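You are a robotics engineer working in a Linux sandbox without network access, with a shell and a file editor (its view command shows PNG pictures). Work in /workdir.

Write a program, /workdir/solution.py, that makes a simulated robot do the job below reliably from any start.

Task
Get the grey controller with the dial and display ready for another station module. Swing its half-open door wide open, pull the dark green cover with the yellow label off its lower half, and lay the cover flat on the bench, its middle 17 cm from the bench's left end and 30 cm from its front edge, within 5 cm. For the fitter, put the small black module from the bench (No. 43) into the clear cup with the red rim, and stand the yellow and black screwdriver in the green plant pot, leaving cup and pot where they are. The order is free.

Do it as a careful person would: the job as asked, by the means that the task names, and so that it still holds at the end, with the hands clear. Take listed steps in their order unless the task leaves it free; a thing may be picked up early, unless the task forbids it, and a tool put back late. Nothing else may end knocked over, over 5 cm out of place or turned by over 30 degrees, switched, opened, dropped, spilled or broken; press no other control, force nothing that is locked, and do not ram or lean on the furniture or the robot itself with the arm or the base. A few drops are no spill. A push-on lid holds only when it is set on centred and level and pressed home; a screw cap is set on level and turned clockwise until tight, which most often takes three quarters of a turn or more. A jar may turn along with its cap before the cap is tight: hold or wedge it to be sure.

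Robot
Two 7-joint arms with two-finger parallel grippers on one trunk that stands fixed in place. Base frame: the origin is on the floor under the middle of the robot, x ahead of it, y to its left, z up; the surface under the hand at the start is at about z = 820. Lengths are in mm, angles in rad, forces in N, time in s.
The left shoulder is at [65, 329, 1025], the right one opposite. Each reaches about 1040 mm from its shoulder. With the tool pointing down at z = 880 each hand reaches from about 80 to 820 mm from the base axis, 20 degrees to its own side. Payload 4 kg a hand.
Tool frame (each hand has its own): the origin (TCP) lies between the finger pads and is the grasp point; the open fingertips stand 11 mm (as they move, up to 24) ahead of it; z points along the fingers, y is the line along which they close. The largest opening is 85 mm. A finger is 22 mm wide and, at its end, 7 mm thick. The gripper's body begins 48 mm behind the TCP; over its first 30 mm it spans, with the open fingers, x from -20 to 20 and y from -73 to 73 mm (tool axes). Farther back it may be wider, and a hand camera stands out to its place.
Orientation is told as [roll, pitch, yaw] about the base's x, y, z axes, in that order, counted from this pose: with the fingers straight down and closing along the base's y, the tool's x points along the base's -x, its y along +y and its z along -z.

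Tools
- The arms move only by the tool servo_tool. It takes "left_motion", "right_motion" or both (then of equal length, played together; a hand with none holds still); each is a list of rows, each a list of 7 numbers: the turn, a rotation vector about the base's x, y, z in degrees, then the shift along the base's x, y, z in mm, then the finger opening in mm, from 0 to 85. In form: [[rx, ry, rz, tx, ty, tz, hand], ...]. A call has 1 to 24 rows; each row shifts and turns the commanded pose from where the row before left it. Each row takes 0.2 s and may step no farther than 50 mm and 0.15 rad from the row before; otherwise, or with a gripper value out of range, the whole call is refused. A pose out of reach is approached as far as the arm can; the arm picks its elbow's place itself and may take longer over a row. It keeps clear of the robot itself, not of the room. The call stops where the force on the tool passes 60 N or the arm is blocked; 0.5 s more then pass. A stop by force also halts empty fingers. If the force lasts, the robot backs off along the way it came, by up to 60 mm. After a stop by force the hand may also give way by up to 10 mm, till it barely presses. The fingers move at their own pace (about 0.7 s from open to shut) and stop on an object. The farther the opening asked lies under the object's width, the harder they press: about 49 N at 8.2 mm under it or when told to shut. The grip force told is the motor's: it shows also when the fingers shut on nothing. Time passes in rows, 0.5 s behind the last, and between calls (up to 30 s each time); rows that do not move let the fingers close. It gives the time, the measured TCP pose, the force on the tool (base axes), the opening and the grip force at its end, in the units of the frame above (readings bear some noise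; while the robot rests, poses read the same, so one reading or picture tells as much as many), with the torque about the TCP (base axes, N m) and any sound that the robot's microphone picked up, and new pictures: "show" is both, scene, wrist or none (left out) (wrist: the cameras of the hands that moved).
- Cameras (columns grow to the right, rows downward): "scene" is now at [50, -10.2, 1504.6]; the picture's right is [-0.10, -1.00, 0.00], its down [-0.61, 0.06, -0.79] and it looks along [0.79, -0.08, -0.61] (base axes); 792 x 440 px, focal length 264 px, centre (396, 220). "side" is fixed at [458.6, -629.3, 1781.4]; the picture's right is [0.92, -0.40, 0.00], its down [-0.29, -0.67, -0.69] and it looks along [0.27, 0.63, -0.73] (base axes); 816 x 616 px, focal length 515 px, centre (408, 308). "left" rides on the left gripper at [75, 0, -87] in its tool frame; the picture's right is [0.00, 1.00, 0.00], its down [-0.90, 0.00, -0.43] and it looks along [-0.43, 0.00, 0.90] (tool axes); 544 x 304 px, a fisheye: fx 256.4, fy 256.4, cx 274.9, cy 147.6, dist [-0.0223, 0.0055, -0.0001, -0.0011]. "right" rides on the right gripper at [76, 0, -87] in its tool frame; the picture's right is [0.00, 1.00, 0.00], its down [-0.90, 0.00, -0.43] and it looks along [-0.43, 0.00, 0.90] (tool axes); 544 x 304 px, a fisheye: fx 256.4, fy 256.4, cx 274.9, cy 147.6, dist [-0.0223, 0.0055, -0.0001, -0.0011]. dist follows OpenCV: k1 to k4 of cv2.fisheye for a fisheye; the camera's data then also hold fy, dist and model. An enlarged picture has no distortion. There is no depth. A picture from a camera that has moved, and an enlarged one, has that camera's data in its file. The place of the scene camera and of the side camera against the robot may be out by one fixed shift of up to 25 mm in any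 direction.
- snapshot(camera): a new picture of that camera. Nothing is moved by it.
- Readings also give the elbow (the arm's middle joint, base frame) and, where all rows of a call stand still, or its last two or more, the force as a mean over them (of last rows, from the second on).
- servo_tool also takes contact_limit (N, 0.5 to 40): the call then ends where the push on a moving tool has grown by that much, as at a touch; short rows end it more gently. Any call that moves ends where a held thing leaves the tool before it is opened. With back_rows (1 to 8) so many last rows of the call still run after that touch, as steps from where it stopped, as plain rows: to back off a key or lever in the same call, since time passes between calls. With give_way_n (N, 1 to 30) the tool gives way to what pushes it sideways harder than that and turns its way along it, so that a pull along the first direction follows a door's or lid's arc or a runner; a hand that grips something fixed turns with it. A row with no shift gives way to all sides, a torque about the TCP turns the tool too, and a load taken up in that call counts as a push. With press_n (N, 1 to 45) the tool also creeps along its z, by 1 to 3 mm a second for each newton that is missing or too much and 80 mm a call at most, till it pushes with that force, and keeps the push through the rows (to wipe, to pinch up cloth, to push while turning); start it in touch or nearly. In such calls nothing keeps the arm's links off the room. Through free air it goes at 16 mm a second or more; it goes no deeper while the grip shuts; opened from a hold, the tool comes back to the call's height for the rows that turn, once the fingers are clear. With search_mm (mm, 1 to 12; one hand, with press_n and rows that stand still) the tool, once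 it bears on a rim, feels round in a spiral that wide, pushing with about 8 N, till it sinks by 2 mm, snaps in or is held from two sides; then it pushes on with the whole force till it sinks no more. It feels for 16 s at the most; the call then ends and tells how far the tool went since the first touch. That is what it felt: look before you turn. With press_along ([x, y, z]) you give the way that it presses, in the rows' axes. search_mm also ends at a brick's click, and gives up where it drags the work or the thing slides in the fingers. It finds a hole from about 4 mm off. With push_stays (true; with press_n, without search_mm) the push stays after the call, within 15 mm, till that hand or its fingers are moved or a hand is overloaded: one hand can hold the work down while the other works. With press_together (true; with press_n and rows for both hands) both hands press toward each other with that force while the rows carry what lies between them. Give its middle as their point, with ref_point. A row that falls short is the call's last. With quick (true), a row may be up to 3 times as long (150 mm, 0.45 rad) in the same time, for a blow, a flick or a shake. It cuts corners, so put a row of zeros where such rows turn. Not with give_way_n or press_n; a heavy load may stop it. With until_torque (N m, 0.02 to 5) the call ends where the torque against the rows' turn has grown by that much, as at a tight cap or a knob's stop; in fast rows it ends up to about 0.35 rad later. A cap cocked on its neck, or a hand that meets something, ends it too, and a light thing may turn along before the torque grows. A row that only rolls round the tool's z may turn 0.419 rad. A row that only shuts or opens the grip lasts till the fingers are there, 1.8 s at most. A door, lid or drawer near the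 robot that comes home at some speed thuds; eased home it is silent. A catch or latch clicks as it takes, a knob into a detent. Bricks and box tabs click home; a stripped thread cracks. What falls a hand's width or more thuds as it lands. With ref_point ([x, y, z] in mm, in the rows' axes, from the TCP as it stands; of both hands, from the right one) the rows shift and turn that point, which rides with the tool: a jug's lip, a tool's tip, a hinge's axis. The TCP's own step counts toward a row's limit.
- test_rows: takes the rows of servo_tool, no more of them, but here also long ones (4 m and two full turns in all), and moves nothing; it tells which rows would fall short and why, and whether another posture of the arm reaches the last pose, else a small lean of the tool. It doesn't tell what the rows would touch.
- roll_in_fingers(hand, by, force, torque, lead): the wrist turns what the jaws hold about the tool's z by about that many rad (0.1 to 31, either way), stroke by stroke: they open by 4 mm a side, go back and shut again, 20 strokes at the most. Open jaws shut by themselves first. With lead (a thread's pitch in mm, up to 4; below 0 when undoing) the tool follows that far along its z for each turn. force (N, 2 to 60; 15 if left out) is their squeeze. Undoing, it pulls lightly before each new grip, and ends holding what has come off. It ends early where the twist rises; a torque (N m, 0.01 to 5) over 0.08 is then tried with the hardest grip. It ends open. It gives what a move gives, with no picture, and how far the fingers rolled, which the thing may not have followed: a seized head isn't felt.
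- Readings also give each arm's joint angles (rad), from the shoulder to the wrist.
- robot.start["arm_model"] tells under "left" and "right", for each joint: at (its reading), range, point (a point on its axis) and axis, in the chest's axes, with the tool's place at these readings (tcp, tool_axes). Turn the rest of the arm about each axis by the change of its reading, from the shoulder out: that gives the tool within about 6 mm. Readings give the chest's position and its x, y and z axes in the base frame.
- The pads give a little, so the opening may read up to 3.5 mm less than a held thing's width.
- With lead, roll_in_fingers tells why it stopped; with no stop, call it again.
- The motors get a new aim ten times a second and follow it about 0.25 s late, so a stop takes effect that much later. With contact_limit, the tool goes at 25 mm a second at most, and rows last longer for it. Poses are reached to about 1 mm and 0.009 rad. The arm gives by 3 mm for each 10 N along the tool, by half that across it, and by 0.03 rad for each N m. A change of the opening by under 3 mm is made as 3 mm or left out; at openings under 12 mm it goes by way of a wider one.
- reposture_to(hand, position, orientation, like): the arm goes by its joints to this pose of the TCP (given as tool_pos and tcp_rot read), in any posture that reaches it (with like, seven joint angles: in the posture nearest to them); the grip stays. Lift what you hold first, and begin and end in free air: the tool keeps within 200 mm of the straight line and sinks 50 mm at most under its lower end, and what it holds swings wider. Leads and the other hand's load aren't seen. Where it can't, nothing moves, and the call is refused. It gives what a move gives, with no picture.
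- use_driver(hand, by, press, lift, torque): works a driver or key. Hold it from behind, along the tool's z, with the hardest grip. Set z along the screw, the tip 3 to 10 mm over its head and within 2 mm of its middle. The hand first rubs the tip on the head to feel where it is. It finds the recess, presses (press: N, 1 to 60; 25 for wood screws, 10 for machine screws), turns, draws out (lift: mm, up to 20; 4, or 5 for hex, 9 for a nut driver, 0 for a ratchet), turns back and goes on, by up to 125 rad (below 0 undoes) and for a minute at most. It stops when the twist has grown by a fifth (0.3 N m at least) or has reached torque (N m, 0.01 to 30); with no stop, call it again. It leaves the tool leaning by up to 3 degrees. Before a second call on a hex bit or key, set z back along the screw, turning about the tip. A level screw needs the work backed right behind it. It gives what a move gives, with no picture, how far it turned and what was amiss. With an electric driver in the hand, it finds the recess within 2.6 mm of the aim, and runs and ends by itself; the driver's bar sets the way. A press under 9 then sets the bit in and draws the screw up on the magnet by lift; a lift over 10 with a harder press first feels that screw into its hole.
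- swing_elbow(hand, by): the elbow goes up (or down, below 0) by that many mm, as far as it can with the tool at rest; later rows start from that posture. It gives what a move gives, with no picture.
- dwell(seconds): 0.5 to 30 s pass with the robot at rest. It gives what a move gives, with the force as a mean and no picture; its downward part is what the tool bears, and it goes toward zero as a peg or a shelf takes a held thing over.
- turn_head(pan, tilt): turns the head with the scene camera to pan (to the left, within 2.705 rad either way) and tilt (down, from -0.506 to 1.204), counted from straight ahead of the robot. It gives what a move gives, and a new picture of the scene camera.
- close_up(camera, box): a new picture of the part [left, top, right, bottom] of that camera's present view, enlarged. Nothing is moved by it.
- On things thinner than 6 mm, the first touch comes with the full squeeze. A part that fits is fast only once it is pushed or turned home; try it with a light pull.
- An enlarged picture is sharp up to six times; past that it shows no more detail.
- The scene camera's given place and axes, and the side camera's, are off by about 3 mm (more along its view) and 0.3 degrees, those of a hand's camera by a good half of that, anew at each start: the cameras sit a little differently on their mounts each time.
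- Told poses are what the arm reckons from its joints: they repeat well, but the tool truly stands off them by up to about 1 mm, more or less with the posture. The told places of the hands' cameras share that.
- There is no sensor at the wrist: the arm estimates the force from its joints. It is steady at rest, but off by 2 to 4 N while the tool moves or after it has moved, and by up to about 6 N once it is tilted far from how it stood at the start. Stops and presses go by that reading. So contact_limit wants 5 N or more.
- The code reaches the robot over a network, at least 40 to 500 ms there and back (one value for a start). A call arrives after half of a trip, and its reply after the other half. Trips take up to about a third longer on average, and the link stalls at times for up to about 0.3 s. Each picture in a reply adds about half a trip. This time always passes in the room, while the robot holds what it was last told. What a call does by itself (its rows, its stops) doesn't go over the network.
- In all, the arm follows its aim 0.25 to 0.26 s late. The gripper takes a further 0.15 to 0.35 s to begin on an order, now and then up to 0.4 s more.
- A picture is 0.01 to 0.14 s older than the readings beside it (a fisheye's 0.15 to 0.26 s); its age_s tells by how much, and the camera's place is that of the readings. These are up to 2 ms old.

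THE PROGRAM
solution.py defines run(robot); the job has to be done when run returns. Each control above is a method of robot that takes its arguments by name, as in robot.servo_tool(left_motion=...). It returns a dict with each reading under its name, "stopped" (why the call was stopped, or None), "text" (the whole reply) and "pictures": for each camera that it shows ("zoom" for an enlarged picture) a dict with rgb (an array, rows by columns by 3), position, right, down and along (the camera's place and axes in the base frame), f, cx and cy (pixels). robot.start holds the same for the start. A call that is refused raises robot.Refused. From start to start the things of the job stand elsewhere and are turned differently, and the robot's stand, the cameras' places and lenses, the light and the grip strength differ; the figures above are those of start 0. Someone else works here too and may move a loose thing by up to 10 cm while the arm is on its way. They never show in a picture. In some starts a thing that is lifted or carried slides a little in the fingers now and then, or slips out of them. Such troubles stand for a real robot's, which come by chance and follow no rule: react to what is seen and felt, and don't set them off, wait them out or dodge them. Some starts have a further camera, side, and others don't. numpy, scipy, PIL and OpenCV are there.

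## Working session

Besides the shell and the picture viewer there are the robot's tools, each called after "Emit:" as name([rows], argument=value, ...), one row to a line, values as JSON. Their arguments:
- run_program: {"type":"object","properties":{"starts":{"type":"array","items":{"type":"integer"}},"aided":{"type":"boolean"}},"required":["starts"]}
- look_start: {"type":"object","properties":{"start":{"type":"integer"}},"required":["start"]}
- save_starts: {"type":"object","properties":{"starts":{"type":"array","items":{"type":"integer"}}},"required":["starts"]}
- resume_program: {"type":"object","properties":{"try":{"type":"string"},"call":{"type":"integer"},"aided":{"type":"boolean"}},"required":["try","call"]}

Start 0 reads:
time_s: 0.0
left_tool_pos: [373.8, 335.1, 1129.5]
left_tcp_rot: [0.0, -0.002, 0.0]
left_ft_force: [0.0, 0.0, 0.0]
left_ft_torque: [0.0, 0.0, 0.0]
left_width: 85.1
left_finger_force: 0.1
left_joint angles: [1.74, -0.393, 1.272, 1.621, 0.375, 1.635, 2.677]
left_elbow: [96.1, 482.1, 1416.0]
right_tool_pos: [373.8, -335.7, 1129.2]
right_tcp_rot: [0.001, 0.0, -0.001]
right_ft_force: [0.0, 0.0, 0.0]
right_ft_torque: [0.0, 0.0, 0.0]
right_width: 85.1
right_finger_force: 0.0
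right_joint angles: [1.819, -0.483, 1.225, 1.62, 0.454, 1.684, 2.56]
right_elbow: [116.0, -512.1, 1400.0]
chest position: [-0.0, -0.3, 1024.8]
chest axes: [[1.0, 0.0, 0.0], [0.0, 1.0, 0.0], [0.0, 0.0, 1.0]]
head pan, tilt: [-0.096, 0.654]
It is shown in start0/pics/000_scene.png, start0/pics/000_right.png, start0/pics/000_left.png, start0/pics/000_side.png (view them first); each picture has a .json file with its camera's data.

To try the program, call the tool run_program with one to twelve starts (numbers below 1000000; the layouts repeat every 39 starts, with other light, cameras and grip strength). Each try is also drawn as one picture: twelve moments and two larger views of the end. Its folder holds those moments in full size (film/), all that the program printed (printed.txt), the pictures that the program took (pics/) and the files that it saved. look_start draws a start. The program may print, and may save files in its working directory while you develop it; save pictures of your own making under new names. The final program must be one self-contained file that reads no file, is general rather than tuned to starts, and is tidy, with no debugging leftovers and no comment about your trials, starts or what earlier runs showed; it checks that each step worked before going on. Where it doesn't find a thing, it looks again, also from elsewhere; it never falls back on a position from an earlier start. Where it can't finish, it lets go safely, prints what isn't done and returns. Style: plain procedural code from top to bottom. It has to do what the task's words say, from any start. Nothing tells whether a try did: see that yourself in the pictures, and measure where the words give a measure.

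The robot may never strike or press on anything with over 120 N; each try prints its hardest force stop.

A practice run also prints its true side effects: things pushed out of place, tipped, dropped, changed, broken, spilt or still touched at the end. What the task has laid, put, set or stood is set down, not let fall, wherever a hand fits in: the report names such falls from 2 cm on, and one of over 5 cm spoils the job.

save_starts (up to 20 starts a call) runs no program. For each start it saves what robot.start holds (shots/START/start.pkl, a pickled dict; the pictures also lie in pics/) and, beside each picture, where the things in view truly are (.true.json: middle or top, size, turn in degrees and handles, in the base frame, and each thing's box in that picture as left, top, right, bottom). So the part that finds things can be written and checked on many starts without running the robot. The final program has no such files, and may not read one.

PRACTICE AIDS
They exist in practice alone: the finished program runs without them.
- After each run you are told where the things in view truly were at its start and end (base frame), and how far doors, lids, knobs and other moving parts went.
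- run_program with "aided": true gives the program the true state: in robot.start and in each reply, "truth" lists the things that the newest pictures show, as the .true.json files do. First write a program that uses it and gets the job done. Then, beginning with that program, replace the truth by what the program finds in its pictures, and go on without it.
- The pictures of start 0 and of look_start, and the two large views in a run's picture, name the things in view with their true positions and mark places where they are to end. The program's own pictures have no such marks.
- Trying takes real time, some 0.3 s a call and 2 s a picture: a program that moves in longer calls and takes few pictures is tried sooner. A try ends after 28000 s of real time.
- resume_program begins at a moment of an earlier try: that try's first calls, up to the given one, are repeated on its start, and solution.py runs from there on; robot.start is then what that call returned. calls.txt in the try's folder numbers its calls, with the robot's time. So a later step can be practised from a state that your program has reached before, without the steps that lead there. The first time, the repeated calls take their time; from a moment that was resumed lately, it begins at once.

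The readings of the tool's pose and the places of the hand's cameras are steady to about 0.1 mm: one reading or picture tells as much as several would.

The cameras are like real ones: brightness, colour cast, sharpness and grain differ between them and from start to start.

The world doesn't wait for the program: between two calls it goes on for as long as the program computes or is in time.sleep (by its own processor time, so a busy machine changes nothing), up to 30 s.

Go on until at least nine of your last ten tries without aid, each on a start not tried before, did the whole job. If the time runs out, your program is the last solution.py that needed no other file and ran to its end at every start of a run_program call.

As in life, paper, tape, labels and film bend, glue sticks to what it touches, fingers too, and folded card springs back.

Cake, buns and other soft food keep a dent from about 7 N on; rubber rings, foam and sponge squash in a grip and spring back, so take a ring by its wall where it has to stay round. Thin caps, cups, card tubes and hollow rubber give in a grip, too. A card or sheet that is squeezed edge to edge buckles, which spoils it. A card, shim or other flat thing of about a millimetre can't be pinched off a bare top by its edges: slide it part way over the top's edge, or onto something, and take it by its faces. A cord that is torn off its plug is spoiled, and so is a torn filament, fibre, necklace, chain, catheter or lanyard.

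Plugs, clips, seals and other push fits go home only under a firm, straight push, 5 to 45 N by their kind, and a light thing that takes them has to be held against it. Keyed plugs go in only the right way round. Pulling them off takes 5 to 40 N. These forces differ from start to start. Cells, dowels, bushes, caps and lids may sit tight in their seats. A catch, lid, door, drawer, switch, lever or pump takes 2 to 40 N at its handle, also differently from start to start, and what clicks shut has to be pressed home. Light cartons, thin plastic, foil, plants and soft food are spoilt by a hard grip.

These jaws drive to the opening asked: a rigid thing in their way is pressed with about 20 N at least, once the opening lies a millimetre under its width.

```bash
cd /workdir; ls -laR . | head -50; for f in start0/pics/*.json; do echo $f; cat $f; echo; done; nproc; free -g; python3 -c "import cv2, scipy, numpy; print(cv2.__version__, scipy.__version__, numpy.__version__)"; pip list 2>/dev/null
```

```text
.:
total 16
drwxr-xr-x  4 agent agent 4096 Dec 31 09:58 .
drwxr-xr-x 22 root  root  4096 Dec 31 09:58 ..
drwxr-xr-x  2 agent agent 4096 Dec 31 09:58 pics
drwxr-xr-x  3 agent agent 4096 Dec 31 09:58 start0

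./pics:
total 8
drwxr-xr-x 2 agent agent 4096 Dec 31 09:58 .
drwxr-xr-x 4 agent agent 4096 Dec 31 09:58 ..

./start0:
total 12
drwxr-xr-x 3 agent agent 4096 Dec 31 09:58 .
drwxr-xr-x 4 agent agent 4096 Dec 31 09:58 ..
drwxr-xr-x 2 agent agent 4096 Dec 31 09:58 pics

./start0/pics:
total 1752
drwxr-xr-x 2 agent agent   4096 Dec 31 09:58 .
drwxr-xr-x 3 agent agent   4096 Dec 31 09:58 ..
-rw-r--r-- 1 agent agent    272 Jan  1  1970 000_left.json
-rw-r--r-- 1 agent agent 238212 Jan  1  1970 000_left.png
-rw-r--r-- 1 agent agent    270 Jan  1  1970 000_right.json
-rw-r--r-- 1 agent agent 208878 Jan  1  1970 000_right.png
-rw-r--r-- 1 agent agent    194 Jan  1  1970 000_scene.json
-rw-r--r-- 1 agent agent 492570 Jan  1  1970 000_scene.png
-rw-r--r-- 1 agent agent    196 Jan  1  1970 000_side.json
-rw-r--r-- 1 agent agent 822248 Jan  1  1970 000_side.png
start0/pics/000_left.json
{"position": [299.2, 334.9, 1216.8], "right": [0.001, 1.0, -0.0004], "down": [0.9025, -0.0008, 0.4307], "along": [0.4307, -0.0008, -0.9025], "f": 256.4, "cx": 274.9, "cy": 147.6, "fy": 256.4, "dist": [-0.0223, 0.0055, -0.0001, -0.0011], "model": "fisheye", "age_s": 0.168}
start0/pics/000_right.json
{"position": [298.5, -336.8, 1217.4], "right": [0.0027, 1.0, 0.0019], "down": [0.903, -0.0032, 0.4295], "along": [0.4295, 0.0006, -0.903], "f": 256.4, "cx": 274.9, "cy": 147.6, "fy": 256.4, "dist": [-0.0223, 0.0055, -0.0001, -0.0011], "model": "fisheye", "age_s": 0.217}
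start0/pics/000_scene.json
{"position": [50.0, -10.2, 1504.6], "right": [-0.0958, -0.9954, 0.0], "down": [-0.6059, 0.0583, -0.7934], "along": [0.7897, -0.076, -0.6087], "f": 263.6, "cx": 396.0, "cy": 220.0, "age_s": 0.03}
start0/pics/000_side.json
{"position": [458.6, -629.3, 1781.4], "right": [0.9175, -0.3977, 0.0], "down": [-0.2886, -0.666, -0.6879], "along": [0.2735, 0.6311, -0.7258], "f": 514.8, "cx": 408.0, "cy": 308.0, "age_s": 0.021}
2
               total        used        free      shared  buff/cache   available
Mem:               3           0           3           0           0           3
Swap:              0           0           0
4.12.0 1.16.1 2.3.5
```

View /workdir/start0/pics/000_scene.png

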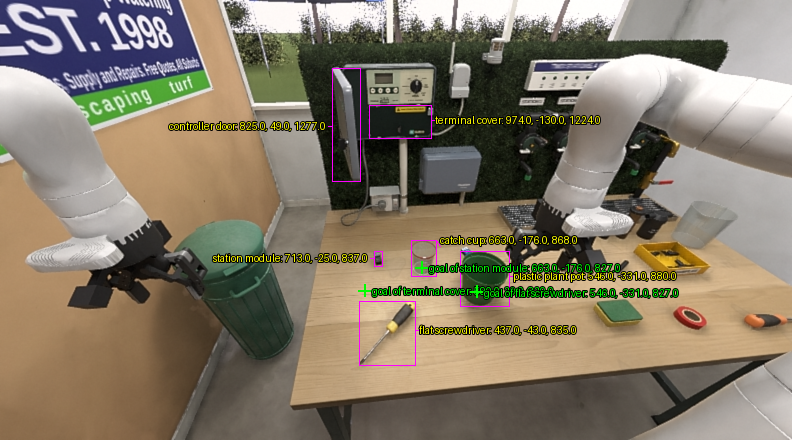

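View /workdir/start0/pics/000_side.png

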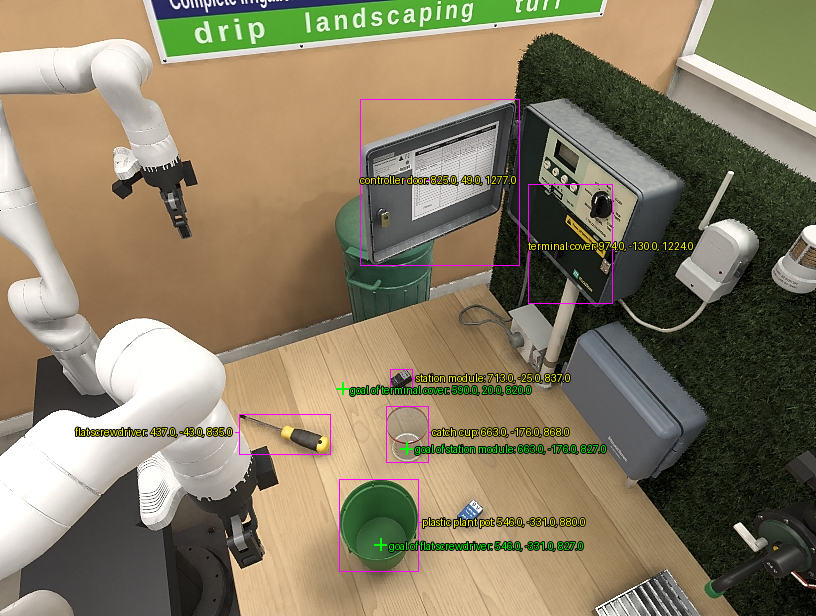

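View /workdir/start0/pics/000_left.png

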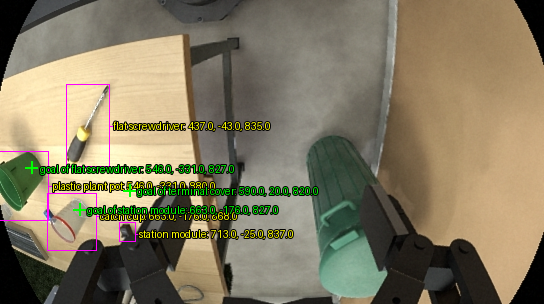

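View /workdir/start0/pics/000_right.png

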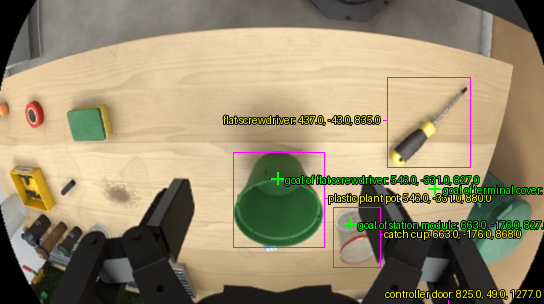

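Emit:
save_starts(starts=[0,1,2,3,4,5,6,7,8,9,10,11,12,13,14,15,16,17,18,19])

```text
shots/0: start.pkl, pics/000_scene.true.json, pics/000_right.true.json, pics/000_left.true.json, pics/000_side.true.json
shots/1: start.pkl, pics/000_scene.true.json, pics/000_right.true.json, pics/000_left.true.json, pics/000_side.true.json
shots/2: start.pkl, pics/000_scene.true.json, pics/000_right.true.json, pics/000_left.true.json, pics/000_side.true.json
shots/3: start.pkl, pics/000_scene.true.json, pics/000_right.true.json, pics/000_left.true.json, pics/000_side.true.json
shots/4: start.pkl, pics/000_scene.true.json, pics/000_right.true.json, pics/000_left.true.json, pics/000_side.true.json
shots/5: start.pkl, pics/000_scene.true.json, pics/000_right.true.json, pics/000_left.true.json, pics/000_side.true.json
shots/6: start.pkl, pics/000_scene.true.json, pics/000_right.true.json, pics/000_left.true.json, pics/000_side.true.json
shots/7: start.pkl, pics/000_scene.true.json, pics/000_right.true.json, pics/000_left.true.json, pics/000_side.true.json
shots/8: start.pkl, pics/000_scene.true.json, pics/000_right.true.json, pics/000_left.true.json, pics/000_side.true.json
shots/9: start.pkl, pics/000_scene.true.json, pics/000_right.true.json, pics/000_left.true.json, pics/000_side.true.json
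shots/10: start.pkl, pics/000_scene.true.json, pics/000_right.true.json, pics/000_left.true.json, pics/000_side.true.json
shots/11: start.pkl, pics/000_scene.true.json, pics/000_right.true.json, pics/000_left.true.json, pics/000_side.true.json
shots/12: start.pkl, pics/000_scene.true.json, pics/000_right.true.json, pics/000_left.true.json, pics/000_side.true.json
shots/13: start.pkl, pics/000_scene.true.json, pics/000_right.true.json, pics/000_left.true.json, pics/000_side.true.json
shots/14: start.pkl, pics/000_scene.true.json, pics/000_right.true.json, pics/000_left.true.json, pics/000_side.true.json
shots/15: start.pkl, pics/000_scene.true.json, pics/000_right.true.json, pics/000_left.true.json, pics/000_side.true.json
shots/16: start.pkl, pics/000_scene.true.json, pics/000_right.true.json, pics/000_left.true.json, pics/000_side.true.json
shots/17: start.pkl, pics/000_scene.true.json, pics/000_right.true.json, pics/000_left.true.json, pics/000_side.true.json
shots/18: start.pkl, pics/000_scene.true.json, pics/000_right.true.json, pics/000_left.true.json, pics/000_side.true.json
shots/19: start.pkl, pics/000_scene.true.json, pics/000_right.true.json, pics/000_left.true.json, pics/000_side.true.json
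```

```bash
cd /workdir; ls shots/0 shots/0/pics; cat shots/0/pics/000_scene.true.json; echo; cat shots/0/pics/000_side.true.json; python3 -c "
import pickle
s=pickle.load(open('shots/0/start.pkl','rb'))
for k,v in s.items():
    if k=='pictures':
        for c,p in v.items(): print(c,{a:(b if a!='rgb' else b.shape) for a,b in p.items()})
    else: print(k,repr(v))
"
```

```text
shots/0:
pics
start.pkl

shots/0/pics:
000_left.json
000_left.png
000_left.true.json
000_right.json
000_right.png
000_right.true.json
000_scene.json
000_scene.png
000_scene.true.json
000_side.json
000_side.png
000_side.true.json
{"time_s": 0.0, "things": [{"name": "controller door", "centre": [825.0, 49.0, 1277.0], "handles": [[674.0, 18.0, 1210.0]], "moves": "turns", "axis": [0.0, 0.0, -1.0], "pivot": [976.0, 60.0, 1280.0], "now": 80.0, "shut_open": [0.0, 165.0], "box": [332, 68, 360, 181]}, {"name": "terminal cover", "centre": [974.0, -130.0, 1224.0], "size": [212.0, 105.0, 18.0], "yaw": -90.0, "tilt": 90, "foot_top_z": [1171.0, 1276.0], "handles": [[971.0, -128.0, 1200.0]], "box": [369, 105, 431, 138]}, {"name": "bench top", "top": [665.0, -580.0, 820.0], "size": [1480.0, 250.0], "yaw": -90.0}, {"name": "station module", "centre": [713.0, -25.0, 837.0], "size": [22.0, 44.0, 36.0], "yaw": -82.0, "tilt": 10, "foot_top_z": [816.0, 858.0], "box": [374, 251, 382, 266]}, {"name": "catch cup", "centre": [663.0, -176.0, 868.0], "size": [80.0, 78.0, 95.0], "yaw": -84.0, "tilt": 0, "foot_top_z": [820.0, 915.0], "box": [411, 240, 436, 276]}, {"name": "flat screwdriver", "centre": [437.0, -43.0, 835.0], "size": [214.0, 34.0, 31.0], "yaw": 135.0, "tilt": 0, "foot_top_z": [820.0, 851.0], "handles": [[480.0, -86.0, 835.0]], "box": [359, 301, 415, 365]}, {"name": "plastic plant pot", "centre": [546.0, -331.0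, 880.0], "size": [130.0, 130.0, 120.0], "yaw": -71.0, "tilt": 0, "foot_top_z": [820.0, 940.0], "box": [460, 251, 509, 306]}]}
{"time_s": 0.0, "things": [{"name": "controller door", "centre": [825.0, 49.0, 1277.0], "handles": [[674.0, 18.0, 1210.0]], "moves": "turns", "axis": [0.0, 0.0, -1.0], "pivot": [976.0, 60.0, 1280.0], "now": 80.0, "shut_open": [0.0, 165.0], "box": [360, 99, 519, 265]}, {"name": "terminal cover", "centre": [974.0, -130.0, 1224.0], "size": [212.0, 105.0, 18.0], "yaw": -90.0, "tilt": 90, "foot_top_z": [1171.0, 1276.0], "handles": [[971.0, -128.0, 1200.0]], "box": [528, 184, 612, 303]}, {"name": "bench top", "top": [665.0, -580.0, 820.0], "size": [1480.0, 250.0], "yaw": -90.0}, {"name": "station module", "centre": [713.0, -25.0, 837.0], "size": [22.0, 44.0, 36.0], "yaw": -82.0, "tilt": 10, "foot_top_z": [816.0, 858.0], "box": [390, 369, 412, 391]}, {"name": "catch cup", "centre": [663.0, -176.0, 868.0], "size": [80.0, 78.0, 95.0], "yaw": -84.0, "tilt": 0, "foot_top_z": [820.0, 915.0], "box": [386, 406, 428, 462]}, {"name": "flat screwdriver", "centre": [437.0, -43.0, 835.0], "size": [214.0, 34.0, 31.0], "yaw": 135.0, "tilt": 0, "foot_top_z": [820.0, 851.0], "handles": [[480.0, -86.0, 835.0]], "box": [239, 414, 330, 454]}, {"name": "plastic plant pot", "centre": [546.0, -331.0, 880.0], "size": [130.0, 130.0, 120.0], "yaw": -71.0, "tilt": 0, "foot_top_z": [820.0, 940.0], "box": [339, 479, 418, 571]}]}stopped None
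text 'time_s: 0.0\nleft_tool_pos: [373.8, 335.1, 1129.5]\nleft_tcp_rot: [0.0, -0.002, 0.0]\nleft_ft_force: [0.0, 0.0, 0.0]\nleft_ft_torque: [0.0, 0.0, 0.0]\nleft_width: 85.1\nleft_finger_force: 0.1\nleft_joint angles: [1.74, -0.393, 1.272, 1.621, 0.375, 1.635, 2.677]\nleft_elbow: [96.1, 482.1, 1416.0]\nright_tool_pos: [373.8, -335.7, 1129.2]\nright_tcp_rot: [0.001, 0.0, -0.001]\nright_ft_force: [0.0, 0.0, 0.0]\nright_ft_torque: [0.0, 0.0, 0.0]\nright_width: 85.1\nright_finger_force: 0.0\nright_joint angles: [1.819, -0.483, 1.225, 1.62, 0.454, 1.684, 2.56]\nright_elbow: [116.0, -512.1, 1400.0]\nchest position: [-0.0, -0.3, 1024.8]\nchest axes: [[1.0, 0.0, 0.0], [0.0, 1.0, 0.0], [0.0, 0.0, 1.0]]\nhead pan, tilt: [-0.096, 0.654]'
time_s 0.0
left_tool_pos [373.8, 335.1, 1129.5]
left_tcp_rot [0.0, -0.002, 0.0]
left_ft_force [0.0, 0.0, 0.0]
left_ft_torque [0.0, 0.0, 0.0]
left_width 85.1
left_finger_force 0.1
left_joint angles [1.74, -0.393, 1.272, 1.621, 0.375, 1.635, 2.677]
left_elbow [96.1, 482.1, 1416.0]
right_tool_pos [373.8, -335.7, 1129.2]
right_tcp_rot [0.001, 0.0, -0.001]
right_ft_force [0.0, 0.0, 0.0]
right_ft_torque [0.0, 0.0, 0.0]
right_width 85.1
right_finger_force 0.0
right_joint angles [1.819, -0.483, 1.225, 1.62, 0.454, 1.684, 2.56]
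right_elbow [116.0, -512.1, 1400.0]
chest position [-0.0, -0.3, 1024.8]
chest axes [[1.0, 0.0, 0.0], [0.0, 1.0, 0.0], [0.0, 0.0, 1.0]]
head pan, tilt [-0.096, 0.654]
scene {'position': array([  50. ,  -10.2, 1504.6]), 'right': array([-0.0958, -0.9954,  0.    ]), 'down': array([-0.6059,  0.0583, -0.7934]), 'along': array([ 0.7897, -0.076 , -0.6087]), 'f': 263.6, 'cx': 396.0, 'cy': 220.0, 'age_s': 0.03, 'rgb': (440, 792, 3)}
right {'position': array([ 298.5, -336.8, 1217.4]), 'right': array([0.0027, 1.    , 0.0019]), 'down': array([ 0.903 , -0.0032,  0.4295]), 'along': array([ 4.295e-01,  6.000e-04, -9.030e-01]), 'f': 256.4, 'cx': 274.9, 'cy': 147.6, 'fy': 256.4, 'dist': array([-0.0223,  0.0055, -0.0001, -0.0011]), 'model': 'fisheye', 'age_s': 0.217, 'rgb': (304, 544, 3)}
left {'position': array([ 299.2,  334.9, 1216.8]), 'right': array([ 1.e-03,  1.e+00, -4.e-04]), 'down': array([ 9.025e-01, -8.000e-04,  4.307e-01]), 'along': array([ 4.307e-01, -8.000e-04, -9.025e-01]), 'f': 256.4, 'cx': 274.9, 'cy': 147.6, 'fy': 256.4, 'dist': array([-0.0223,  0.0055, -0.0001, -0.0011]), 'model': 'fisheye', 'age_s': 0.168, 'rgb': (304, 544, 3)}
side {'position': array([ 458.6, -629.3, 1781.4]), 'right': array([ 0.9175, -0.3977,  0.    ]), 'down': array([-0.2886, -0.666 , -0.6879]), 'along': array([ 0.2735,  0.6311, -0.7258]), 'f': 514.8, 'cx': 408.0, 'cy': 308.0, 'age_s': 0.021, 'rgb': (616, 816, 3)}
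arm_model {'left': {'at': [1.74062, -0.39305, 1.272, 1.62089, 0.37559, 1.63572, 2.67664], 'range': [[-3.05433, 3.05433], [-2.19911, 2.19911], [-3.05433, 3.05433], [0.03491, 2.53073], [-3.05433, 3.05433], [-2.04204, 2.04204], [-3.05433, 3.05433]], 'point': [[60.0, 330.0, -128.4], [65.3, 329.1, 0.0], [85.2, 407.4, 194.3], [96.0, 481.6, 391.0], [279.1, 383.0, 407.2], [373.4, 335.4, 414.2], [373.6, 335.2, 246.7]], 'axis': [[0.0, 0.0, -1.0], [0.9856, -0.169, 0.0], [0.0647, 0.3775, 0.9237], [0.4394, 0.8203, -0.366], [0.8916, -0.4479, 0.0664], [0.4489, 0.8936, -0.0001], [0.0013, -0.0007, -1.0]], 'slides': [False, False, False, False, False, False, False], 'tcp': [373.7, 335.1, 104.7], 'tool_axes': [[-1.0, 0.0005, -0.0013], [0.0005, 1.0, -0.0007], [0.0013, -0.0007, -1.0]]}, 'right': {'at': [1.81881, -0.48328, 1.22435, 1.62019, 0.45448, 1.68372, 2.55987], 'range': [[-3.05433, 3.05433], [-2.19911, 2.19911], [-3.05433, 3.05433], [0.03491, 2.53073], [-3.05433, 3.05433], [-2.04204, 2.04204], [-3.05433, 3.05433]], 'point': [[60.0, -330.0, -128.4], [65.2, -328.7, 0.0], [95.4, -421.9, 186.3], [116.0, -512.1, 375.3], [285.9, -394.1, 401.9], [373.8, -336.3, 413.9], [373.8, -335.9, 246.5]], 'axis': [[0.0, 0.0, 1.0], [-0.9694, -0.2454, 0.0], [-0.114, 0.4505, -0.8855], [-0.5335, 0.7241, 0.4371], [-0.8314, -0.5439, -0.1138], [-0.5475, 0.8368, 0.0011], [-0.0004, -0.0016, 1.0]], 'slides': [False, False, False, False, False, False, False], 'tcp': [373.9, -335.7, 104.4], 'tool_axes': [[-1.0, 0.0024, -0.0004], [0.0024, 1.0, 0.0016], [0.0004, 0.0016, -1.0]]}}
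```

```bash
cd /workdir; cat > summ.py <<'E'
import json,glob,pickle,sys,os
def truth(s):
    T={}
    for f in sorted(glob.glob(f'shots/{s}/pics/*.true.json')):
        for t in json.load(open(f))['things']: T[t['name']]=t
    return T
if __name__=='__main__':
  for s in sorted(int(x) for x in os.listdir('shots')):
    T=truth(s); st=pickle.load(open(f'shots/{s}/start.pkl','rb'))
    print('==',s,list(st['pictures']),st['left_tool_pos'],st['right_tool_pos'],st['chest position'],st['head pan, tilt'],st['pictures']['scene']['f'],st['pictures']['scene']['position'])
    for n,t in T.items():
        print('   ',n,{k:v for k,v in t.items() if k not in('name','box','moves','axis','shut_open','foot_top_z')})
E
python3 summ.py | sed 's/\.0\b//g; s/'"'"'//g'
```

```text
== 0 [scene, right, left, side] [373.8, 335.1, 1129.5] [373.8, -335.7, 1129.2] [-0, -0.3, 1024.8] [-0.096, 0.654] 263.6 [  50.   -10.2 1504.6]
    controller door {centre: [825, 49, 1277], handles: [[674, 18, 1210]], pivot: [976, 60, 1280], now: 80}
    terminal cover {centre: [974, -130, 1224], size: [212, 105, 18], yaw: -90, tilt: 90, handles: [[971, -128, 1200]]}
    bench top {top: [665, -580, 820], size: [1480, 250], yaw: -90}
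    station module {centre: [713, -25, 837], size: [22, 44, 36], yaw: -82, tilt: 10}
    catch cup {centre: [663, -176, 868], size: [80, 78, 95], yaw: -84, tilt: 0}
    flat screwdriver {centre: [437, -43, 835], size: [214, 34, 31], yaw: 135, tilt: 0, handles: [[480, -86, 835]]}
    plastic plant pot {centre: [546, -331, 880], size: [130, 130, 120], yaw: -71, tilt: 0}
== 1 [scene, right, left, side] [373.8, 335.4, 1129.4] [373.8, -335.6, 1129.1] [-0.1, -0.1, 1024.9] [-0.133, 0.752] 295.6 [  44.2  -13.3 1494.5]
    controller door {centre: [725, 99, 1277], handles: [[574, 68, 1210]], pivot: [876, 110, 1280], now: 80}
    terminal cover {centre: [874, -80, 1224], size: [212, 105, 18], yaw: -90, tilt: 90, handles: [[871, -78, 1200]]}
    bench top {top: [565, -530, 820], size: [1480, 250], yaw: -90}
    station module {centre: [613, 25, 837], size: [22, 44, 36], yaw: -82, tilt: 10}
    catch cup {centre: [596, 135, 868], size: [80, 78, 95], yaw: 45, tilt: 0}
    flat screwdriver {centre: [306, -97, 835], size: [214, 34, 31], yaw: 21, tilt: 0, handles: [[250, -118, 835]]}
    plastic plant pot {centre: [430, -283, 880], size: [130, 130, 120], yaw: 85, tilt: 0}
    door latch {centre: [603, 84, 1258], handles: [[601, 96, 1258]], pivot: [603, 83, 1258], now: 0}
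    block battery {centre: [616, -299, 828], size: [26, 48, 17], yaw: -70, tilt: 0}
    sponge {centre: [330, -650, 836], corners: [[360, -695, 823], [360, -605, 823], [300, -605, 823], [300, -695, 849]], top_z: 852}
== 2 [scene, right, left, side] [373.6, 335.5, 1129.4] [373.3, -335.8, 1128.9] [0, 0.1, 1024.9] [-0.038, 0.675] 319.2 [  49.3   -4.1 1502.4]
    controller door {centre: [725, 149, 1277], handles: [[574, 118, 1210]], pivot: [876, 160, 1280], now: 80}
    terminal cover {centre: [874, -30, 1224], size: [212, 105, 18], yaw: -90, tilt: 90, handles: [[871, -28, 1200]]}
    bench top {top: [565, -480, 820], size: [1480, 250], yaw: -90}
    station module {centre: [613, 75, 837], size: [22, 44, 36], yaw: -82, tilt: 10}
    catch cup {centre: [489, -86, 868], size: [80, 78, 95], yaw: 157, tilt: 0}
    flat screwdriver {centre: [289, -230, 835], size: [214, 34, 31], yaw: -90, tilt: 0, handles: [[289, -170, 835]]}
    plastic plant pot {centre: [602, -465, 880], size: [130, 130, 120], yaw: -78, tilt: 0}
    door latch {centre: [603, 134, 1258], handles: [[601, 146, 1258]], pivot: [603, 133, 1258], now: 0}
    block battery {centre: [616, -249, 828], size: [26, 48, 17], yaw: -70, tilt: 0}
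    sponge {centre: [330, -600, 836], corners: [[360, -645, 823], [360, -555, 823], [300, -555, 823], [300, -645, 849]], top_z: 852}
== 3 [scene, right, left, side] [373.7, 335.4, 1129.2] [373.7, -335.4, 1129.4] [0.1, 0.1, 1024.9] [-0.134, 0.559] 267.7 [  53.7  -14.9 1515.1]
    controller door {centre: [775, 199, 1277], handles: [[624, 168, 1210]], pivot: [926, 210, 1280], now: 80}
    terminal cover {centre: [924, 20, 1224], size: [212, 105, 18], yaw: -90, tilt: 90, handles: [[921, 22, 1200]]}
    bench top {top: [615, -430, 820], size: [1480, 250], yaw: -90}
    station module {centre: [663, 125, 837], size: [22, 44, 36], yaw: -82, tilt: 10}
    catch cup {centre: [659, 239, 868], size: [80, 78, 95], yaw: 138, tilt: 0}
    flat screwdriver {centre: [482, 83, 835], size: [214, 34, 31], yaw: 83, tilt: 0, handles: [[474, 23, 835]]}
    plastic plant pot {centre: [529, -407, 880], size: [130, 130, 120], yaw: 138, tilt: 0}
    door latch {centre: [653, 184, 1258], handles: [[651, 196, 1258]], pivot: [653, 183, 1258], now: 0}
    sponge {centre: [380, -550, 836], corners: [[410, -595, 823], [410, -505, 823], [350, -505, 823], [350, -595, 849]], top_z: 852}
    block battery {centre: [666, -199, 828], size: [26, 48, 17], yaw: -70, tilt: 0}
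== 4 [scene, right, left, side] [373.6, 335.5, 1129.2] [374.1, -335.4, 1129.8] [-0, 0, 1024.8] [-0.201, 0.712] 289.6 [  45.3  -20.6 1498.6]
    controller door {centre: [775, 149, 1277], handles: [[624, 118, 1210]], pivot: [926, 160, 1280], now: 80}
    terminal cover {centre: [924, -30, 1224], size: [212, 105, 18], yaw: -90, tilt: 90, handles: [[921, -28, 1200]]}
    bench top {top: [615, -480, 820], size: [1480, 250], yaw: -90}
    station module {centre: [663, 75, 837], size: [22, 44, 36], yaw: -82, tilt: 10}
    catch cup {centre: [706, -155, 868], size: [80, 78, 95], yaw: 32, tilt: 0}
    flat screwdriver {centre: [332, 139, 835], size: [214, 34, 31], yaw: 49, tilt: 0, handles: [[292, 94, 835]]}
    plastic plant pot {centre: [612, -419, 880], size: [130, 130, 120], yaw: -12, tilt: 0}
    door latch {centre: [653, 134, 1258], handles: [[651, 146, 1258]], pivot: [653, 133, 1258], now: 0}
    sponge {centre: [380, -600, 836], corners: [[410, -645, 823], [410, -555, 823], [350, -555, 823], [350, -645, 849]], top_z: 852}
    block battery {centre: [666, -249, 828], size: [26, 48, 17], yaw: -70, tilt: 0}
== 5 [scene, right, left, side] [373.7, 335.5, 1129.6] [374, -335.8, 1129.3] [-0.2, 0.1, 1024.8] [-0.009, 0.658] 305.4 [ 5.0300e+01 -9.0000e-01  1.5043e+03]
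    controller door {centre: [725, 149, 1277], handles: [[574, 118, 1210]], pivot: [876, 160, 1280], now: 80}
    terminal cover {centre: [874, -30, 1224], size: [212, 105, 18], yaw: -90, tilt: 90, handles: [[871, -28, 1200]]}
    bench top {top: [565, -480, 820], size: [1480, 250], yaw: -90}
    station module {centre: [613, 75, 837], size: [22, 44, 36], yaw: -82, tilt: 10}
    catch cup {centre: [573, -13, 868], size: [80, 78, 95], yaw: 122, tilt: 0}
    flat screwdriver {centre: [390, 160, 835], size: [214, 34, 31], yaw: 107, tilt: 0, handles: [[407, 102, 835]]}
    plastic plant pot {centre: [451, -339, 880], size: [130, 130, 120], yaw: 44, tilt: 0}
    door latch {centre: [603, 134, 1258], handles: [[601, 146, 1258]], pivot: [603, 133, 1258], now: 0}
    block battery {centre: [616, -249, 828], size: [26, 48, 17], yaw: -70, tilt: 0}
    sponge {centre: [330, -600, 836], corners: [[360, -645, 823], [360, -555, 823], [300, -555, 823], [300, -645, 849]], top_z: 852}
== 6 [scene, right, left, side] [374.2, 335.6, 1130] [373.5, -334.8, 1128.8] [-0, -0, 1024.8] [0.044, 0.744] 273.2 [  45.5    4.5 1495.4]
    controller door {centre: [725, 199, 1277], handles: [[574, 168, 1210]], pivot: [876, 210, 1280], now: 80}
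    terminal cover {centre: [874, 20, 1224], size: [212, 105, 18], yaw: -90, tilt: 90, handles: [[871, 22, 1200]]}
    bench top {top: [565, -430, 820], size: [1480, 250], yaw: -90}
    station module {centre: [613, 125, 837], size: [22, 44, 36], yaw: -82, tilt: 10}
    catch cup {centre: [655, -560, 868], size: [80, 78, 95], yaw: -90, tilt: 0}
    flat screwdriver {centre: [295, 174, 835], size: [214, 34, 31], yaw: 37, tilt: 0, handles: [[247, 138, 835]]}
    plastic plant pot {centre: [463, -142, 880], size: [130, 130, 120], yaw: -113, tilt: 0}
    door latch {centre: [603, 184, 1258], handles: [[601, 196, 1258]], pivot: [603, 183, 1258], now: 0}
    sponge {centre: [330, -550, 836], corners: [[360, -595, 823], [360, -505, 823], [300, -505, 823], [300, -595, 849]], top_z: 852}
    block battery {centre: [616, -199, 828], size: [26, 48, 17], yaw: -70, tilt: 0}
== 7 [scene, right, left, side] [373.9, 335.2, 1129.4] [373.8, -335.5, 1129.2] [-0, -0.4, 1024.8] [0.147, 0.721] 315.2 [  45.8   15.  1497.7]
    controller door {centre: [725, 149, 1277], handles: [[574, 118, 1210]], pivot: [876, 160, 1280], now: 80}
    terminal cover {centre: [874, -30, 1224], size: [212, 105, 18], yaw: -90, tilt: 90, handles: [[871, -28, 1200]]}
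    bench top {top: [565, -480, 820], size: [1480, 250], yaw: -90}
    station module {centre: [613, 75, 837], size: [22, 44, 36], yaw: -82, tilt: 10}
    catch cup {centre: [533, -62, 868], size: [80, 78, 95], yaw: -65, tilt: 0}
    flat screwdriver {centre: [334, 39, 835], size: [214, 34, 31], yaw: -37, tilt: 0, handles: [[286, 75, 835]]}
    plastic plant pot {centre: [483, -280, 880], size: [130, 130, 120], yaw: 177, tilt: 0}
    door latch {centre: [603, 134, 1258], handles: [[601, 146, 1258]], pivot: [603, 133, 1258], now: 0}
    block battery {centre: [616, -249, 828], size: [26, 48, 17], yaw: -70, tilt: 0}
    sponge {centre: [330, -600, 836], corners: [[360, -645, 823], [360, -555, 823], [300, -555, 823], [300, -645, 849]], top_z: 852}
== 8 [scene, right, left, side] [374.1, 334.5, 1129.7] [373.5, -335.3, 1129.4] [-0.1, -0, 1024.8] [0.101, 0.67] 343.1 [  49.2   10.7 1503.1]
    controller door {centre: [725, 149, 1277], handles: [[574, 118, 1210]], pivot: [876, 160, 1280], now: 80}
    terminal cover {centre: [874, -30, 1224], size: [212, 105, 18], yaw: -90, tilt: 90, handles: [[871, -28, 1200]]}
    bench top {top: [565, -480, 820], size: [1480, 250], yaw: -90}
    station module {centre: [613, 75, 837], size: [22, 44, 36], yaw: -82, tilt: 10}
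    catch cup {centre: [529, -51, 868], size: [80, 78, 95], yaw: 154, tilt: 0}
    flat screwdriver {centre: [309, 161, 835], size: [214, 34, 31], yaw: 93, tilt: 0, handles: [[312, 101, 835]]}
    plastic plant pot {centre: [484, -259, 880], size: [130, 130, 120], yaw: 34, tilt: 0}
    door latch {centre: [603, 134, 1258], handles: [[601, 146, 1258]], pivot: [603, 133, 1258], now: 0}
    block battery {centre: [616, -249, 828], size: [26, 48, 17], yaw: -70, tilt: 0}
    sponge {centre: [330, -600, 836], corners: [[360, -645, 823], [360, -555, 823], [300, -555, 823], [300, -645, 849]], top_z: 852}
== 9 [scene, right, left, side] [373.5, 335.5, 1129.5] [373.7, -335.9, 1129.1] [-0.2, 0, 1024.9] [-0.016, 0.71] 351.6 [  47.5   -1.6 1498.8]
    controller door {centre: [775, 199, 1277], handles: [[624, 168, 1210]], pivot: [926, 210, 1280], now: 80}
    terminal cover {centre: [924, 20, 1224], size: [212, 105, 18], yaw: -90, tilt: 90, handles: [[921, 22, 1200]]}
    bench top {top: [615, -430, 820], size: [1480, 250], yaw: -90}
    station module {centre: [663, 125, 837], size: [22, 44, 36], yaw: -82, tilt: 10}
    catch cup {centre: [632, -105, 868], size: [80, 78, 95], yaw: 173, tilt: 0}
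    flat screwdriver {centre: [402, 225, 835], size: [214, 34, 31], yaw: 46, tilt: 0, handles: [[360, 182, 835]]}
    plastic plant pot {centre: [499, -373, 880], size: [130, 130, 120], yaw: 167, tilt: 0}
    door latch {centre: [653, 184, 1258], handles: [[651, 196, 1258]], pivot: [653, 183, 1258], now: 0}
    sponge {centre: [380, -550, 836], corners: [[410, -595, 823], [410, -505, 823], [350, -505, 823], [350, -595, 849]], top_z: 852}
    block battery {centre: [666, -199, 828], size: [26, 48, 17], yaw: -70, tilt: 0}
== 10 [scene, right, left, side] [373.6, 335.1, 1129.6] [373.7, -335.3, 1129.5] [-0, -0.1, 1024.8] [0.056, 0.744] 292.1 [  45.5    5.6 1495.4]
    controller door {centre: [725, 149, 1277], handles: [[574, 118, 1210]], pivot: [876, 160, 1280], now: 80}
    terminal cover {centre: [874, -30, 1224], size: [212, 105, 18], yaw: -90, tilt: 90, handles: [[871, -28, 1200]]}
    bench top {top: [565, -480, 820], size: [1480, 250], yaw: -90}
    station module {centre: [613, 75, 837], size: [22, 44, 36], yaw: -82, tilt: 10}
    catch cup {centre: [670, -7, 868], size: [80, 78, 95], yaw: 71, tilt: 0}
    flat screwdriver {centre: [246, 42, 835], size: [214, 34, 31], yaw: 120, tilt: 0, handles: [[276, -10, 835]]}
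    plastic plant pot {centre: [471, -222, 880], size: [130, 130, 120], yaw: 35, tilt: 0}
    door latch {centre: [603, 134, 1258], handles: [[601, 146, 1258]], pivot: [603, 133, 1258], now: 0}
    block battery {centre: [616, -249, 828], size: [26, 48, 17], yaw: -70, tilt: 0}
    sponge {centre: [330, -600, 836], corners: [[360, -645, 823], [360, -555, 823], [300, -555, 823], [300, -645, 849]], top_z: 852}
== 11 [scene, right, left, side] [373.7, 335.3, 1129.5] [373.3, -335.3, 1129.3] [-0.1, 0, 1024.9] [0.056, 0.675] 337.8 [  49.2    5.9 1502.4]
    controller door {centre: [725, 149, 1277], handles: [[574, 118, 1210]], pivot: [876, 160, 1280], now: 80}
    terminal cover {centre: [874, -30, 1224], size: [212, 105, 18], yaw: -90, tilt: 90, handles: [[871, -28, 1200]]}
    bench top {top: [565, -480, 820], size: [1480, 250], yaw: -90}
    station module {centre: [613, 75, 837], size: [22, 44, 36], yaw: -82, tilt: 10}
    catch cup {centre: [503, -99, 868], size: [80, 78, 95], yaw: -27, tilt: 0}
    flat screwdriver {centre: [344, 54, 835], size: [214, 34, 31], yaw: 98, tilt: 0, handles: [[352, -6, 835]]}
    plastic plant pot {centre: [603, -389, 880], size: [130, 130, 120], yaw: -51, tilt: 0}
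    door latch {centre: [603, 134, 1258], handles: [[601, 146, 1258]], pivot: [603, 133, 1258], now: 0}
    block battery {centre: [616, -249, 828], size: [26, 48, 17], yaw: -70, tilt: 0}
    sponge {centre: [330, -600, 836], corners: [[360, -645, 823], [360, -555, 823], [300, -555, 823], [300, -645, 849]], top_z: 852}
== 12 [scene, right, left, side] [373.9, 335.3, 1129.4] [373, -334.6, 1128.9] [0.1, -0, 1024.7] [-0.101, 0.77] 284.2 [  43.5  -10.1 1492.8]
    controller door {centre: [725, 149, 1277], handles: [[574, 118, 1210]], pivot: [876, 160, 1280], now: 80}
    terminal cover {centre: [874, -30, 1224], size: [212, 105, 18], yaw: -90, tilt: 90, handles: [[871, -28, 1200]]}
    bench top {top: [565, -480, 820], size: [1480, 250], yaw: -90}
    station module {centre: [613, 75, 837], size: [22, 44, 36], yaw: -82, tilt: 10}
    catch cup {centre: [606, -131, 868], size: [80, 78, 95], yaw: 66, tilt: 0}
    flat screwdriver {centre: [287, 51, 835], size: [214, 34, 31], yaw: 11, tilt: 0, handles: [[228, 39, 835]]}
    plastic plant pot {centre: [441, -154, 880], size: [130, 130, 120], yaw: 82, tilt: 0}
    door latch {centre: [603, 134, 1258], handles: [[601, 146, 1258]], pivot: [603, 133, 1258], now: 0}
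    block battery {centre: [616, -249, 828], size: [26, 48, 17], yaw: -70, tilt: 0}
    sponge {centre: [330, -600, 836], corners: [[360, -645, 823], [360, -555, 823], [300, -555, 823], [300, -645, 849]], top_z: 852}
== 13 [scene, right, left, side] [374.1, 335.4, 1129.4] [373.5, -334.4, 1129.2] [0.1, -0, 1024.8] [0.01, 0.719] 351.8 [4.7000e+01 1.1000e+00 1.4978e+03]
    controller door {centre: [775, 199, 1277], handles: [[624, 168, 1210]], pivot: [926, 210, 1280], now: 80}
    terminal cover {centre: [924, 20, 1224], size: [212, 105, 18], yaw: -90, tilt: 90, handles: [[921, 22, 1200]]}
    bench top {top: [615, -430, 820], size: [1480, 250], yaw: -90}
    station module {centre: [663, 125, 837], size: [22, 44, 36], yaw: -82, tilt: 10}
    catch cup {centre: [701, -63, 868], size: [80, 78, 95], yaw: 121, tilt: 0}
    flat screwdriver {centre: [344, -64, 835], size: [214, 34, 31], yaw: -47, tilt: 0, handles: [[303, -20, 835]]}
    plastic plant pot {centre: [513, -172, 880], size: [130, 130, 120], yaw: -178, tilt: 0}
    door latch {centre: [653, 184, 1258], handles: [[651, 196, 1258]], pivot: [653, 183, 1258], now: 0}
    sponge {centre: [380, -550, 836], corners: [[410, -595, 823], [410, -505, 823], [350, -505, 823], [350, -595, 849]], top_z: 852}
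    block battery {centre: [666, -199, 828], size: [26, 48, 17], yaw: -70, tilt: 0}
== 14 [scene, right, left, side] [373.7, 335.1, 1129.1] [373.7, -335.6, 1129.4] [-0.1, 0, 1024.8] [-0.134, 0.716] 282 [  46.3  -13.8 1498.2]
    controller door {centre: [775, 199, 1277], handles: [[624, 168, 1210]], pivot: [926, 210, 1280], now: 80}
    terminal cover {centre: [924, 20, 1224], size: [212, 105, 18], yaw: -90, tilt: 90, handles: [[921, 22, 1200]]}
    bench top {top: [615, -430, 820], size: [1480, 250], yaw: -90}
    station module {centre: [663, 125, 837], size: [22, 44, 36], yaw: -82, tilt: 10}
    catch cup {centre: [554, -68, 868], size: [80, 78, 95], yaw: 135, tilt: 0}
    flat screwdriver {centre: [303, -222, 835], size: [214, 34, 31], yaw: -115, tilt: 0, handles: [[328, -167, 835]]}
    plastic plant pot {centre: [679, -379, 880], size: [130, 130, 120], yaw: 110, tilt: 0}
    door latch {centre: [653, 184, 1258], handles: [[651, 196, 1258]], pivot: [653, 183, 1258], now: 0}
    sponge {centre: [380, -550, 836], corners: [[410, -595, 823], [410, -505, 823], [350, -505, 823], [350, -595, 849]], top_z: 852}
    block battery {centre: [666, -199, 828], size: [26, 48, 17], yaw: -70, tilt: 0}
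== 15 [scene, right, left, side] [373.9, 335.4, 1129.2] [374, -335.7, 1129.3] [0.1, 0, 1024.8] [-0.093, 0.74] 303.7 [  45.4   -9.4 1495.7]
    controller door {centre: [725, 99, 1277], handles: [[574, 68, 1210]], pivot: [876, 110, 1280], now: 80}
    terminal cover {centre: [874, -80, 1224], size: [212, 105, 18], yaw: -90, tilt: 90, handles: [[871, -78, 1200]]}
    bench top {top: [565, -530, 820], size: [1480, 250], yaw: -90}
    station module {centre: [613, 25, 837], size: [22, 44, 36], yaw: -82, tilt: 10}
    catch cup {centre: [602, -161, 868], size: [80, 78, 95], yaw: 131, tilt: 0}
    flat screwdriver {centre: [308, 47, 835], size: [214, 34, 31], yaw: 4, tilt: 0, handles: [[248, 43, 835]]}
    plastic plant pot {centre: [615, -505, 880], size: [130, 130, 120], yaw: 72, tilt: 0}
    door latch {centre: [603, 84, 1258], handles: [[601, 96, 1258]], pivot: [603, 83, 1258], now: 0}
    block battery {centre: [616, -299, 828], size: [26, 48, 17], yaw: -70, tilt: 0}
    sponge {centre: [330, -650, 836], corners: [[360, -695, 823], [360, -605, 823], [300, -605, 823], [300, -695, 849]], top_z: 852}
== 16 [scene, right, left, side] [373.5, 335.1, 1129.3] [374, -335.3, 1129.5] [0.1, 0, 1024.8] [-0.164, 0.717] 303.6 [  45.6  -16.8 1497.9]
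    controller door {centre: [725, 149, 1277], handles: [[574, 118, 1210]], pivot: [876, 160, 1280], now: 80}
    terminal cover {centre: [874, -30, 1224], size: [212, 105, 18], yaw: -90, tilt: 90, handles: [[871, -28, 1200]]}
    bench top {top: [565, -480, 820], size: [1480, 250], yaw: -90}
    station module {centre: [613, 75, 837], size: [22, 44, 36], yaw: -82, tilt: 10}
    catch cup {centre: [658, -90, 868], size: [80, 78, 95], yaw: 139, tilt: 0}
    flat screwdriver {centre: [266, -146, 835], size: [214, 34, 31], yaw: 107, tilt: 0, handles: [[284, -204, 835]]}
    plastic plant pot {centre: [456, -204, 880], size: [130, 130, 120], yaw: -40, tilt: 0}
    door latch {centre: [603, 134, 1258], handles: [[601, 146, 1258]], pivot: [603, 133, 1258], now: 0}
    block battery {centre: [616, -249, 828], size: [26, 48, 17], yaw: -70, tilt: 0}
    sponge {centre: [330, -600, 836], corners: [[360, -645, 823], [360, -555, 823], [300, -555, 823], [300, -645, 849]], top_z: 852}
== 17 [scene, right, left, side] [373.8, 336, 1129.9] [373.9, -335.5, 1129.4] [0.1, 0.1, 1024.8] [-0.159, 0.761] 266 [  43.3  -15.9 1493.6]
    controller door {centre: [725, 199, 1277], handles: [[574, 168, 1210]], pivot: [876, 210, 1280], now: 80}
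    terminal cover {centre: [874, 20, 1224], size: [212, 105, 18], yaw: -90, tilt: 90, handles: [[871, 22, 1200]]}
    bench top {top: [565, -430, 820], size: [1480, 250], yaw: -90}
    station module {centre: [613, 125, 837], size: [22, 44, 36], yaw: -82, tilt: 10}
    catch cup {centre: [655, -560, 868], size: [80, 78, 95], yaw: -90, tilt: 0}
    flat screwdriver {centre: [281, 42, 835], size: [214, 34, 31], yaw: 48, tilt: 0, handles: [[240, -3, 835]]}
    plastic plant pot {centre: [464, -211, 880], size: [130, 130, 120], yaw: 168, tilt: 0}
    door latch {centre: [603, 184, 1258], handles: [[601, 196, 1258]], pivot: [603, 183, 1258], now: 0}
    sponge {centre: [330, -550, 836], corners: [[360, -595, 823], [360, -505, 823], [300, -505, 823], [300, -595, 849]], top_z: 852}
    block battery {centre: [616, -199, 828], size: [26, 48, 17], yaw: -70, tilt: 0}
== 18 [scene, right, left, side] [374.4, 335.4, 1129.9] [373.9, -336, 1129.1] [-0, -0, 1024.9] [-0.04, 0.742] 340.2 [  45.6   -4.  1495.7]
    controller door {centre: [775, 299, 1277], handles: [[624, 268, 1210]], pivot: [926, 310, 1280], now: 80}
    terminal cover {centre: [924, 120, 1224], size: [212, 105, 18], yaw: -90, tilt: 90, handles: [[921, 122, 1200]]}
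    bench top {top: [615, -330, 820], size: [1480, 250], yaw: -90}
    station module {centre: [663, 225, 837], size: [22, 44, 36], yaw: -82, tilt: 10}
    catch cup {centre: [705, -460, 868], size: [80, 78, 95], yaw: -90, tilt: 0}
    flat screwdriver {centre: [352, 323, 835], size: [214, 34, 31], yaw: -142, tilt: 0, handles: [[399, 360, 835]]}
    plastic plant pot {centre: [562, -378, 880], size: [130, 130, 120], yaw: 85, tilt: 0}
    door latch {centre: [653, 284, 1258], handles: [[651, 296, 1258]], pivot: [653, 283, 1258], now: 0}
    sponge {centre: [380, -450, 836], corners: [[410, -495, 823], [410, -405, 823], [350, -405, 823], [350, -495, 849]], top_z: 852}
    insulating tape {centre: [350, -650, 829], size: [62, 62, 19], yaw: -90, tilt: 0}
    pipe offcut {centre: [550, -610, 828], size: [75, 16, 16], yaw: -60, tilt: 0}
== 19 [scene, right, left, side] [373.6, 335.5, 1129.6] [374, -335.4, 1130.1] [-0.1, 0, 1024.8] [0.141, 0.745] 274.3 [  44.4   14.3 1495.2]
    controller door {centre: [725, 149, 1277], handles: [[574, 118, 1210]], pivot: [876, 160, 1280], now: 80}
    terminal cover {centre: [874, -30, 1224], size: [212, 105, 18], yaw: -90, tilt: 90, handles: [[871, -28, 1200]]}
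    bench top {top: [565, -480, 820], size: [1480, 250], yaw: -90}
    station module {centre: [613, 75, 837], size: [22, 44, 36], yaw: -82, tilt: 10}
    catch cup {centre: [694, -43, 868], size: [80, 78, 95], yaw: 7, tilt: 0}
    flat screwdriver {centre: [256, 167, 835], size: [214, 34, 31], yaw: 127, tilt: 0, handles: [[293, 119, 835]]}
    plastic plant pot {centre: [452, -254, 880], size: [130, 130, 120], yaw: -45, tilt: 0}
    door latch {centre: [603, 134, 1258], handles: [[601, 146, 1258]], pivot: [603, 133, 1258], now: 0}
    block battery {centre: [616, -249, 828], size: [26, 48, 17], yaw: -70, tilt: 0}
    sponge {centre: [330, -600, 836], corners: [[360, -645, 823], [360, -555, 823], [300, -555, 823], [300, -645, 849]], top_z: 852}
```

Emit:
save_starts(starts=[20,21,22,23,24,25,26,27,28,29,30,31,32,33,34,35,36,37,38,39])

```text
shots/20: start.pkl, pics/000_scene.true.json, pics/000_right.true.json, pics/000_left.true.json, pics/000_side.true.json
shots/21: start.pkl, pics/000_scene.true.json, pics/000_right.true.json, pics/000_left.true.json, pics/000_side.true.json
shots/22: start.pkl, pics/000_scene.true.json, pics/000_right.true.json, pics/000_left.true.json, pics/000_side.true.json
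shots/23: start.pkl, pics/000_scene.true.json, pics/000_right.true.json, pics/000_left.true.json, pics/000_side.true.json
shots/24: start.pkl, pics/000_scene.true.json, pics/000_right.true.json, pics/000_left.true.json, pics/000_side.true.json
shots/25: start.pkl, pics/000_scene.true.json, pics/000_right.true.json, pics/000_left.true.json, pics/000_side.true.json
shots/26: start.pkl, pics/000_scene.true.json, pics/000_right.true.json, pics/000_left.true.json, pics/000_side.true.json
shots/27: start.pkl, pics/000_scene.true.json, pics/000_right.true.json, pics/000_left.true.json, pics/000_side.true.json
shots/28: start.pkl, pics/000_scene.true.json, pics/000_right.true.json, pics/000_left.true.json, pics/000_side.true.json
shots/29: start.pkl, pics/000_scene.true.json, pics/000_right.true.json, pics/000_left.true.json, pics/000_side.true.json
shots/30: start.pkl, pics/000_scene.true.json, pics/000_right.true.json, pics/000_left.true.json, pics/000_side.true.json
shots/31: start.pkl, pics/000_scene.true.json, pics/000_right.true.json, pics/000_left.true.json, pics/000_side.true.json
shots/32: start.pkl, pics/000_scene.true.json, pics/000_right.true.json, pics/000_left.true.json, pics/000_side.true.json
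shots/33: start.pkl, pics/000_scene.true.json, pics/000_right.true.json, pics/000_left.true.json, pics/000_side.true.json
shots/34: start.pkl, pics/000_scene.true.json, pics/000_right.true.json, pics/000_left.true.json, pics/000_side.true.json
shots/35: start.pkl, pics/000_scene.true.json, pics/000_right.true.json, pics/000_left.true.json, pics/000_side.true.json
shots/36: start.pkl, pics/000_scene.true.json, pics/000_right.true.json, pics/000_left.true.json, pics/000_side.true.json
shots/37: start.pkl, pics/000_scene.true.json, pics/000_right.true.json, pics/000_left.true.json, pics/000_side.true.json
shots/38: start.pkl, pics/000_scene.true.json, pics/000_right.true.json, pics/000_left.true.json, pics/000_side.true.json
shots/39: start.pkl, pics/000_scene.true.json, pics/000_right.true.json, pics/000_left.true.json, pics/000_side.true.json
```

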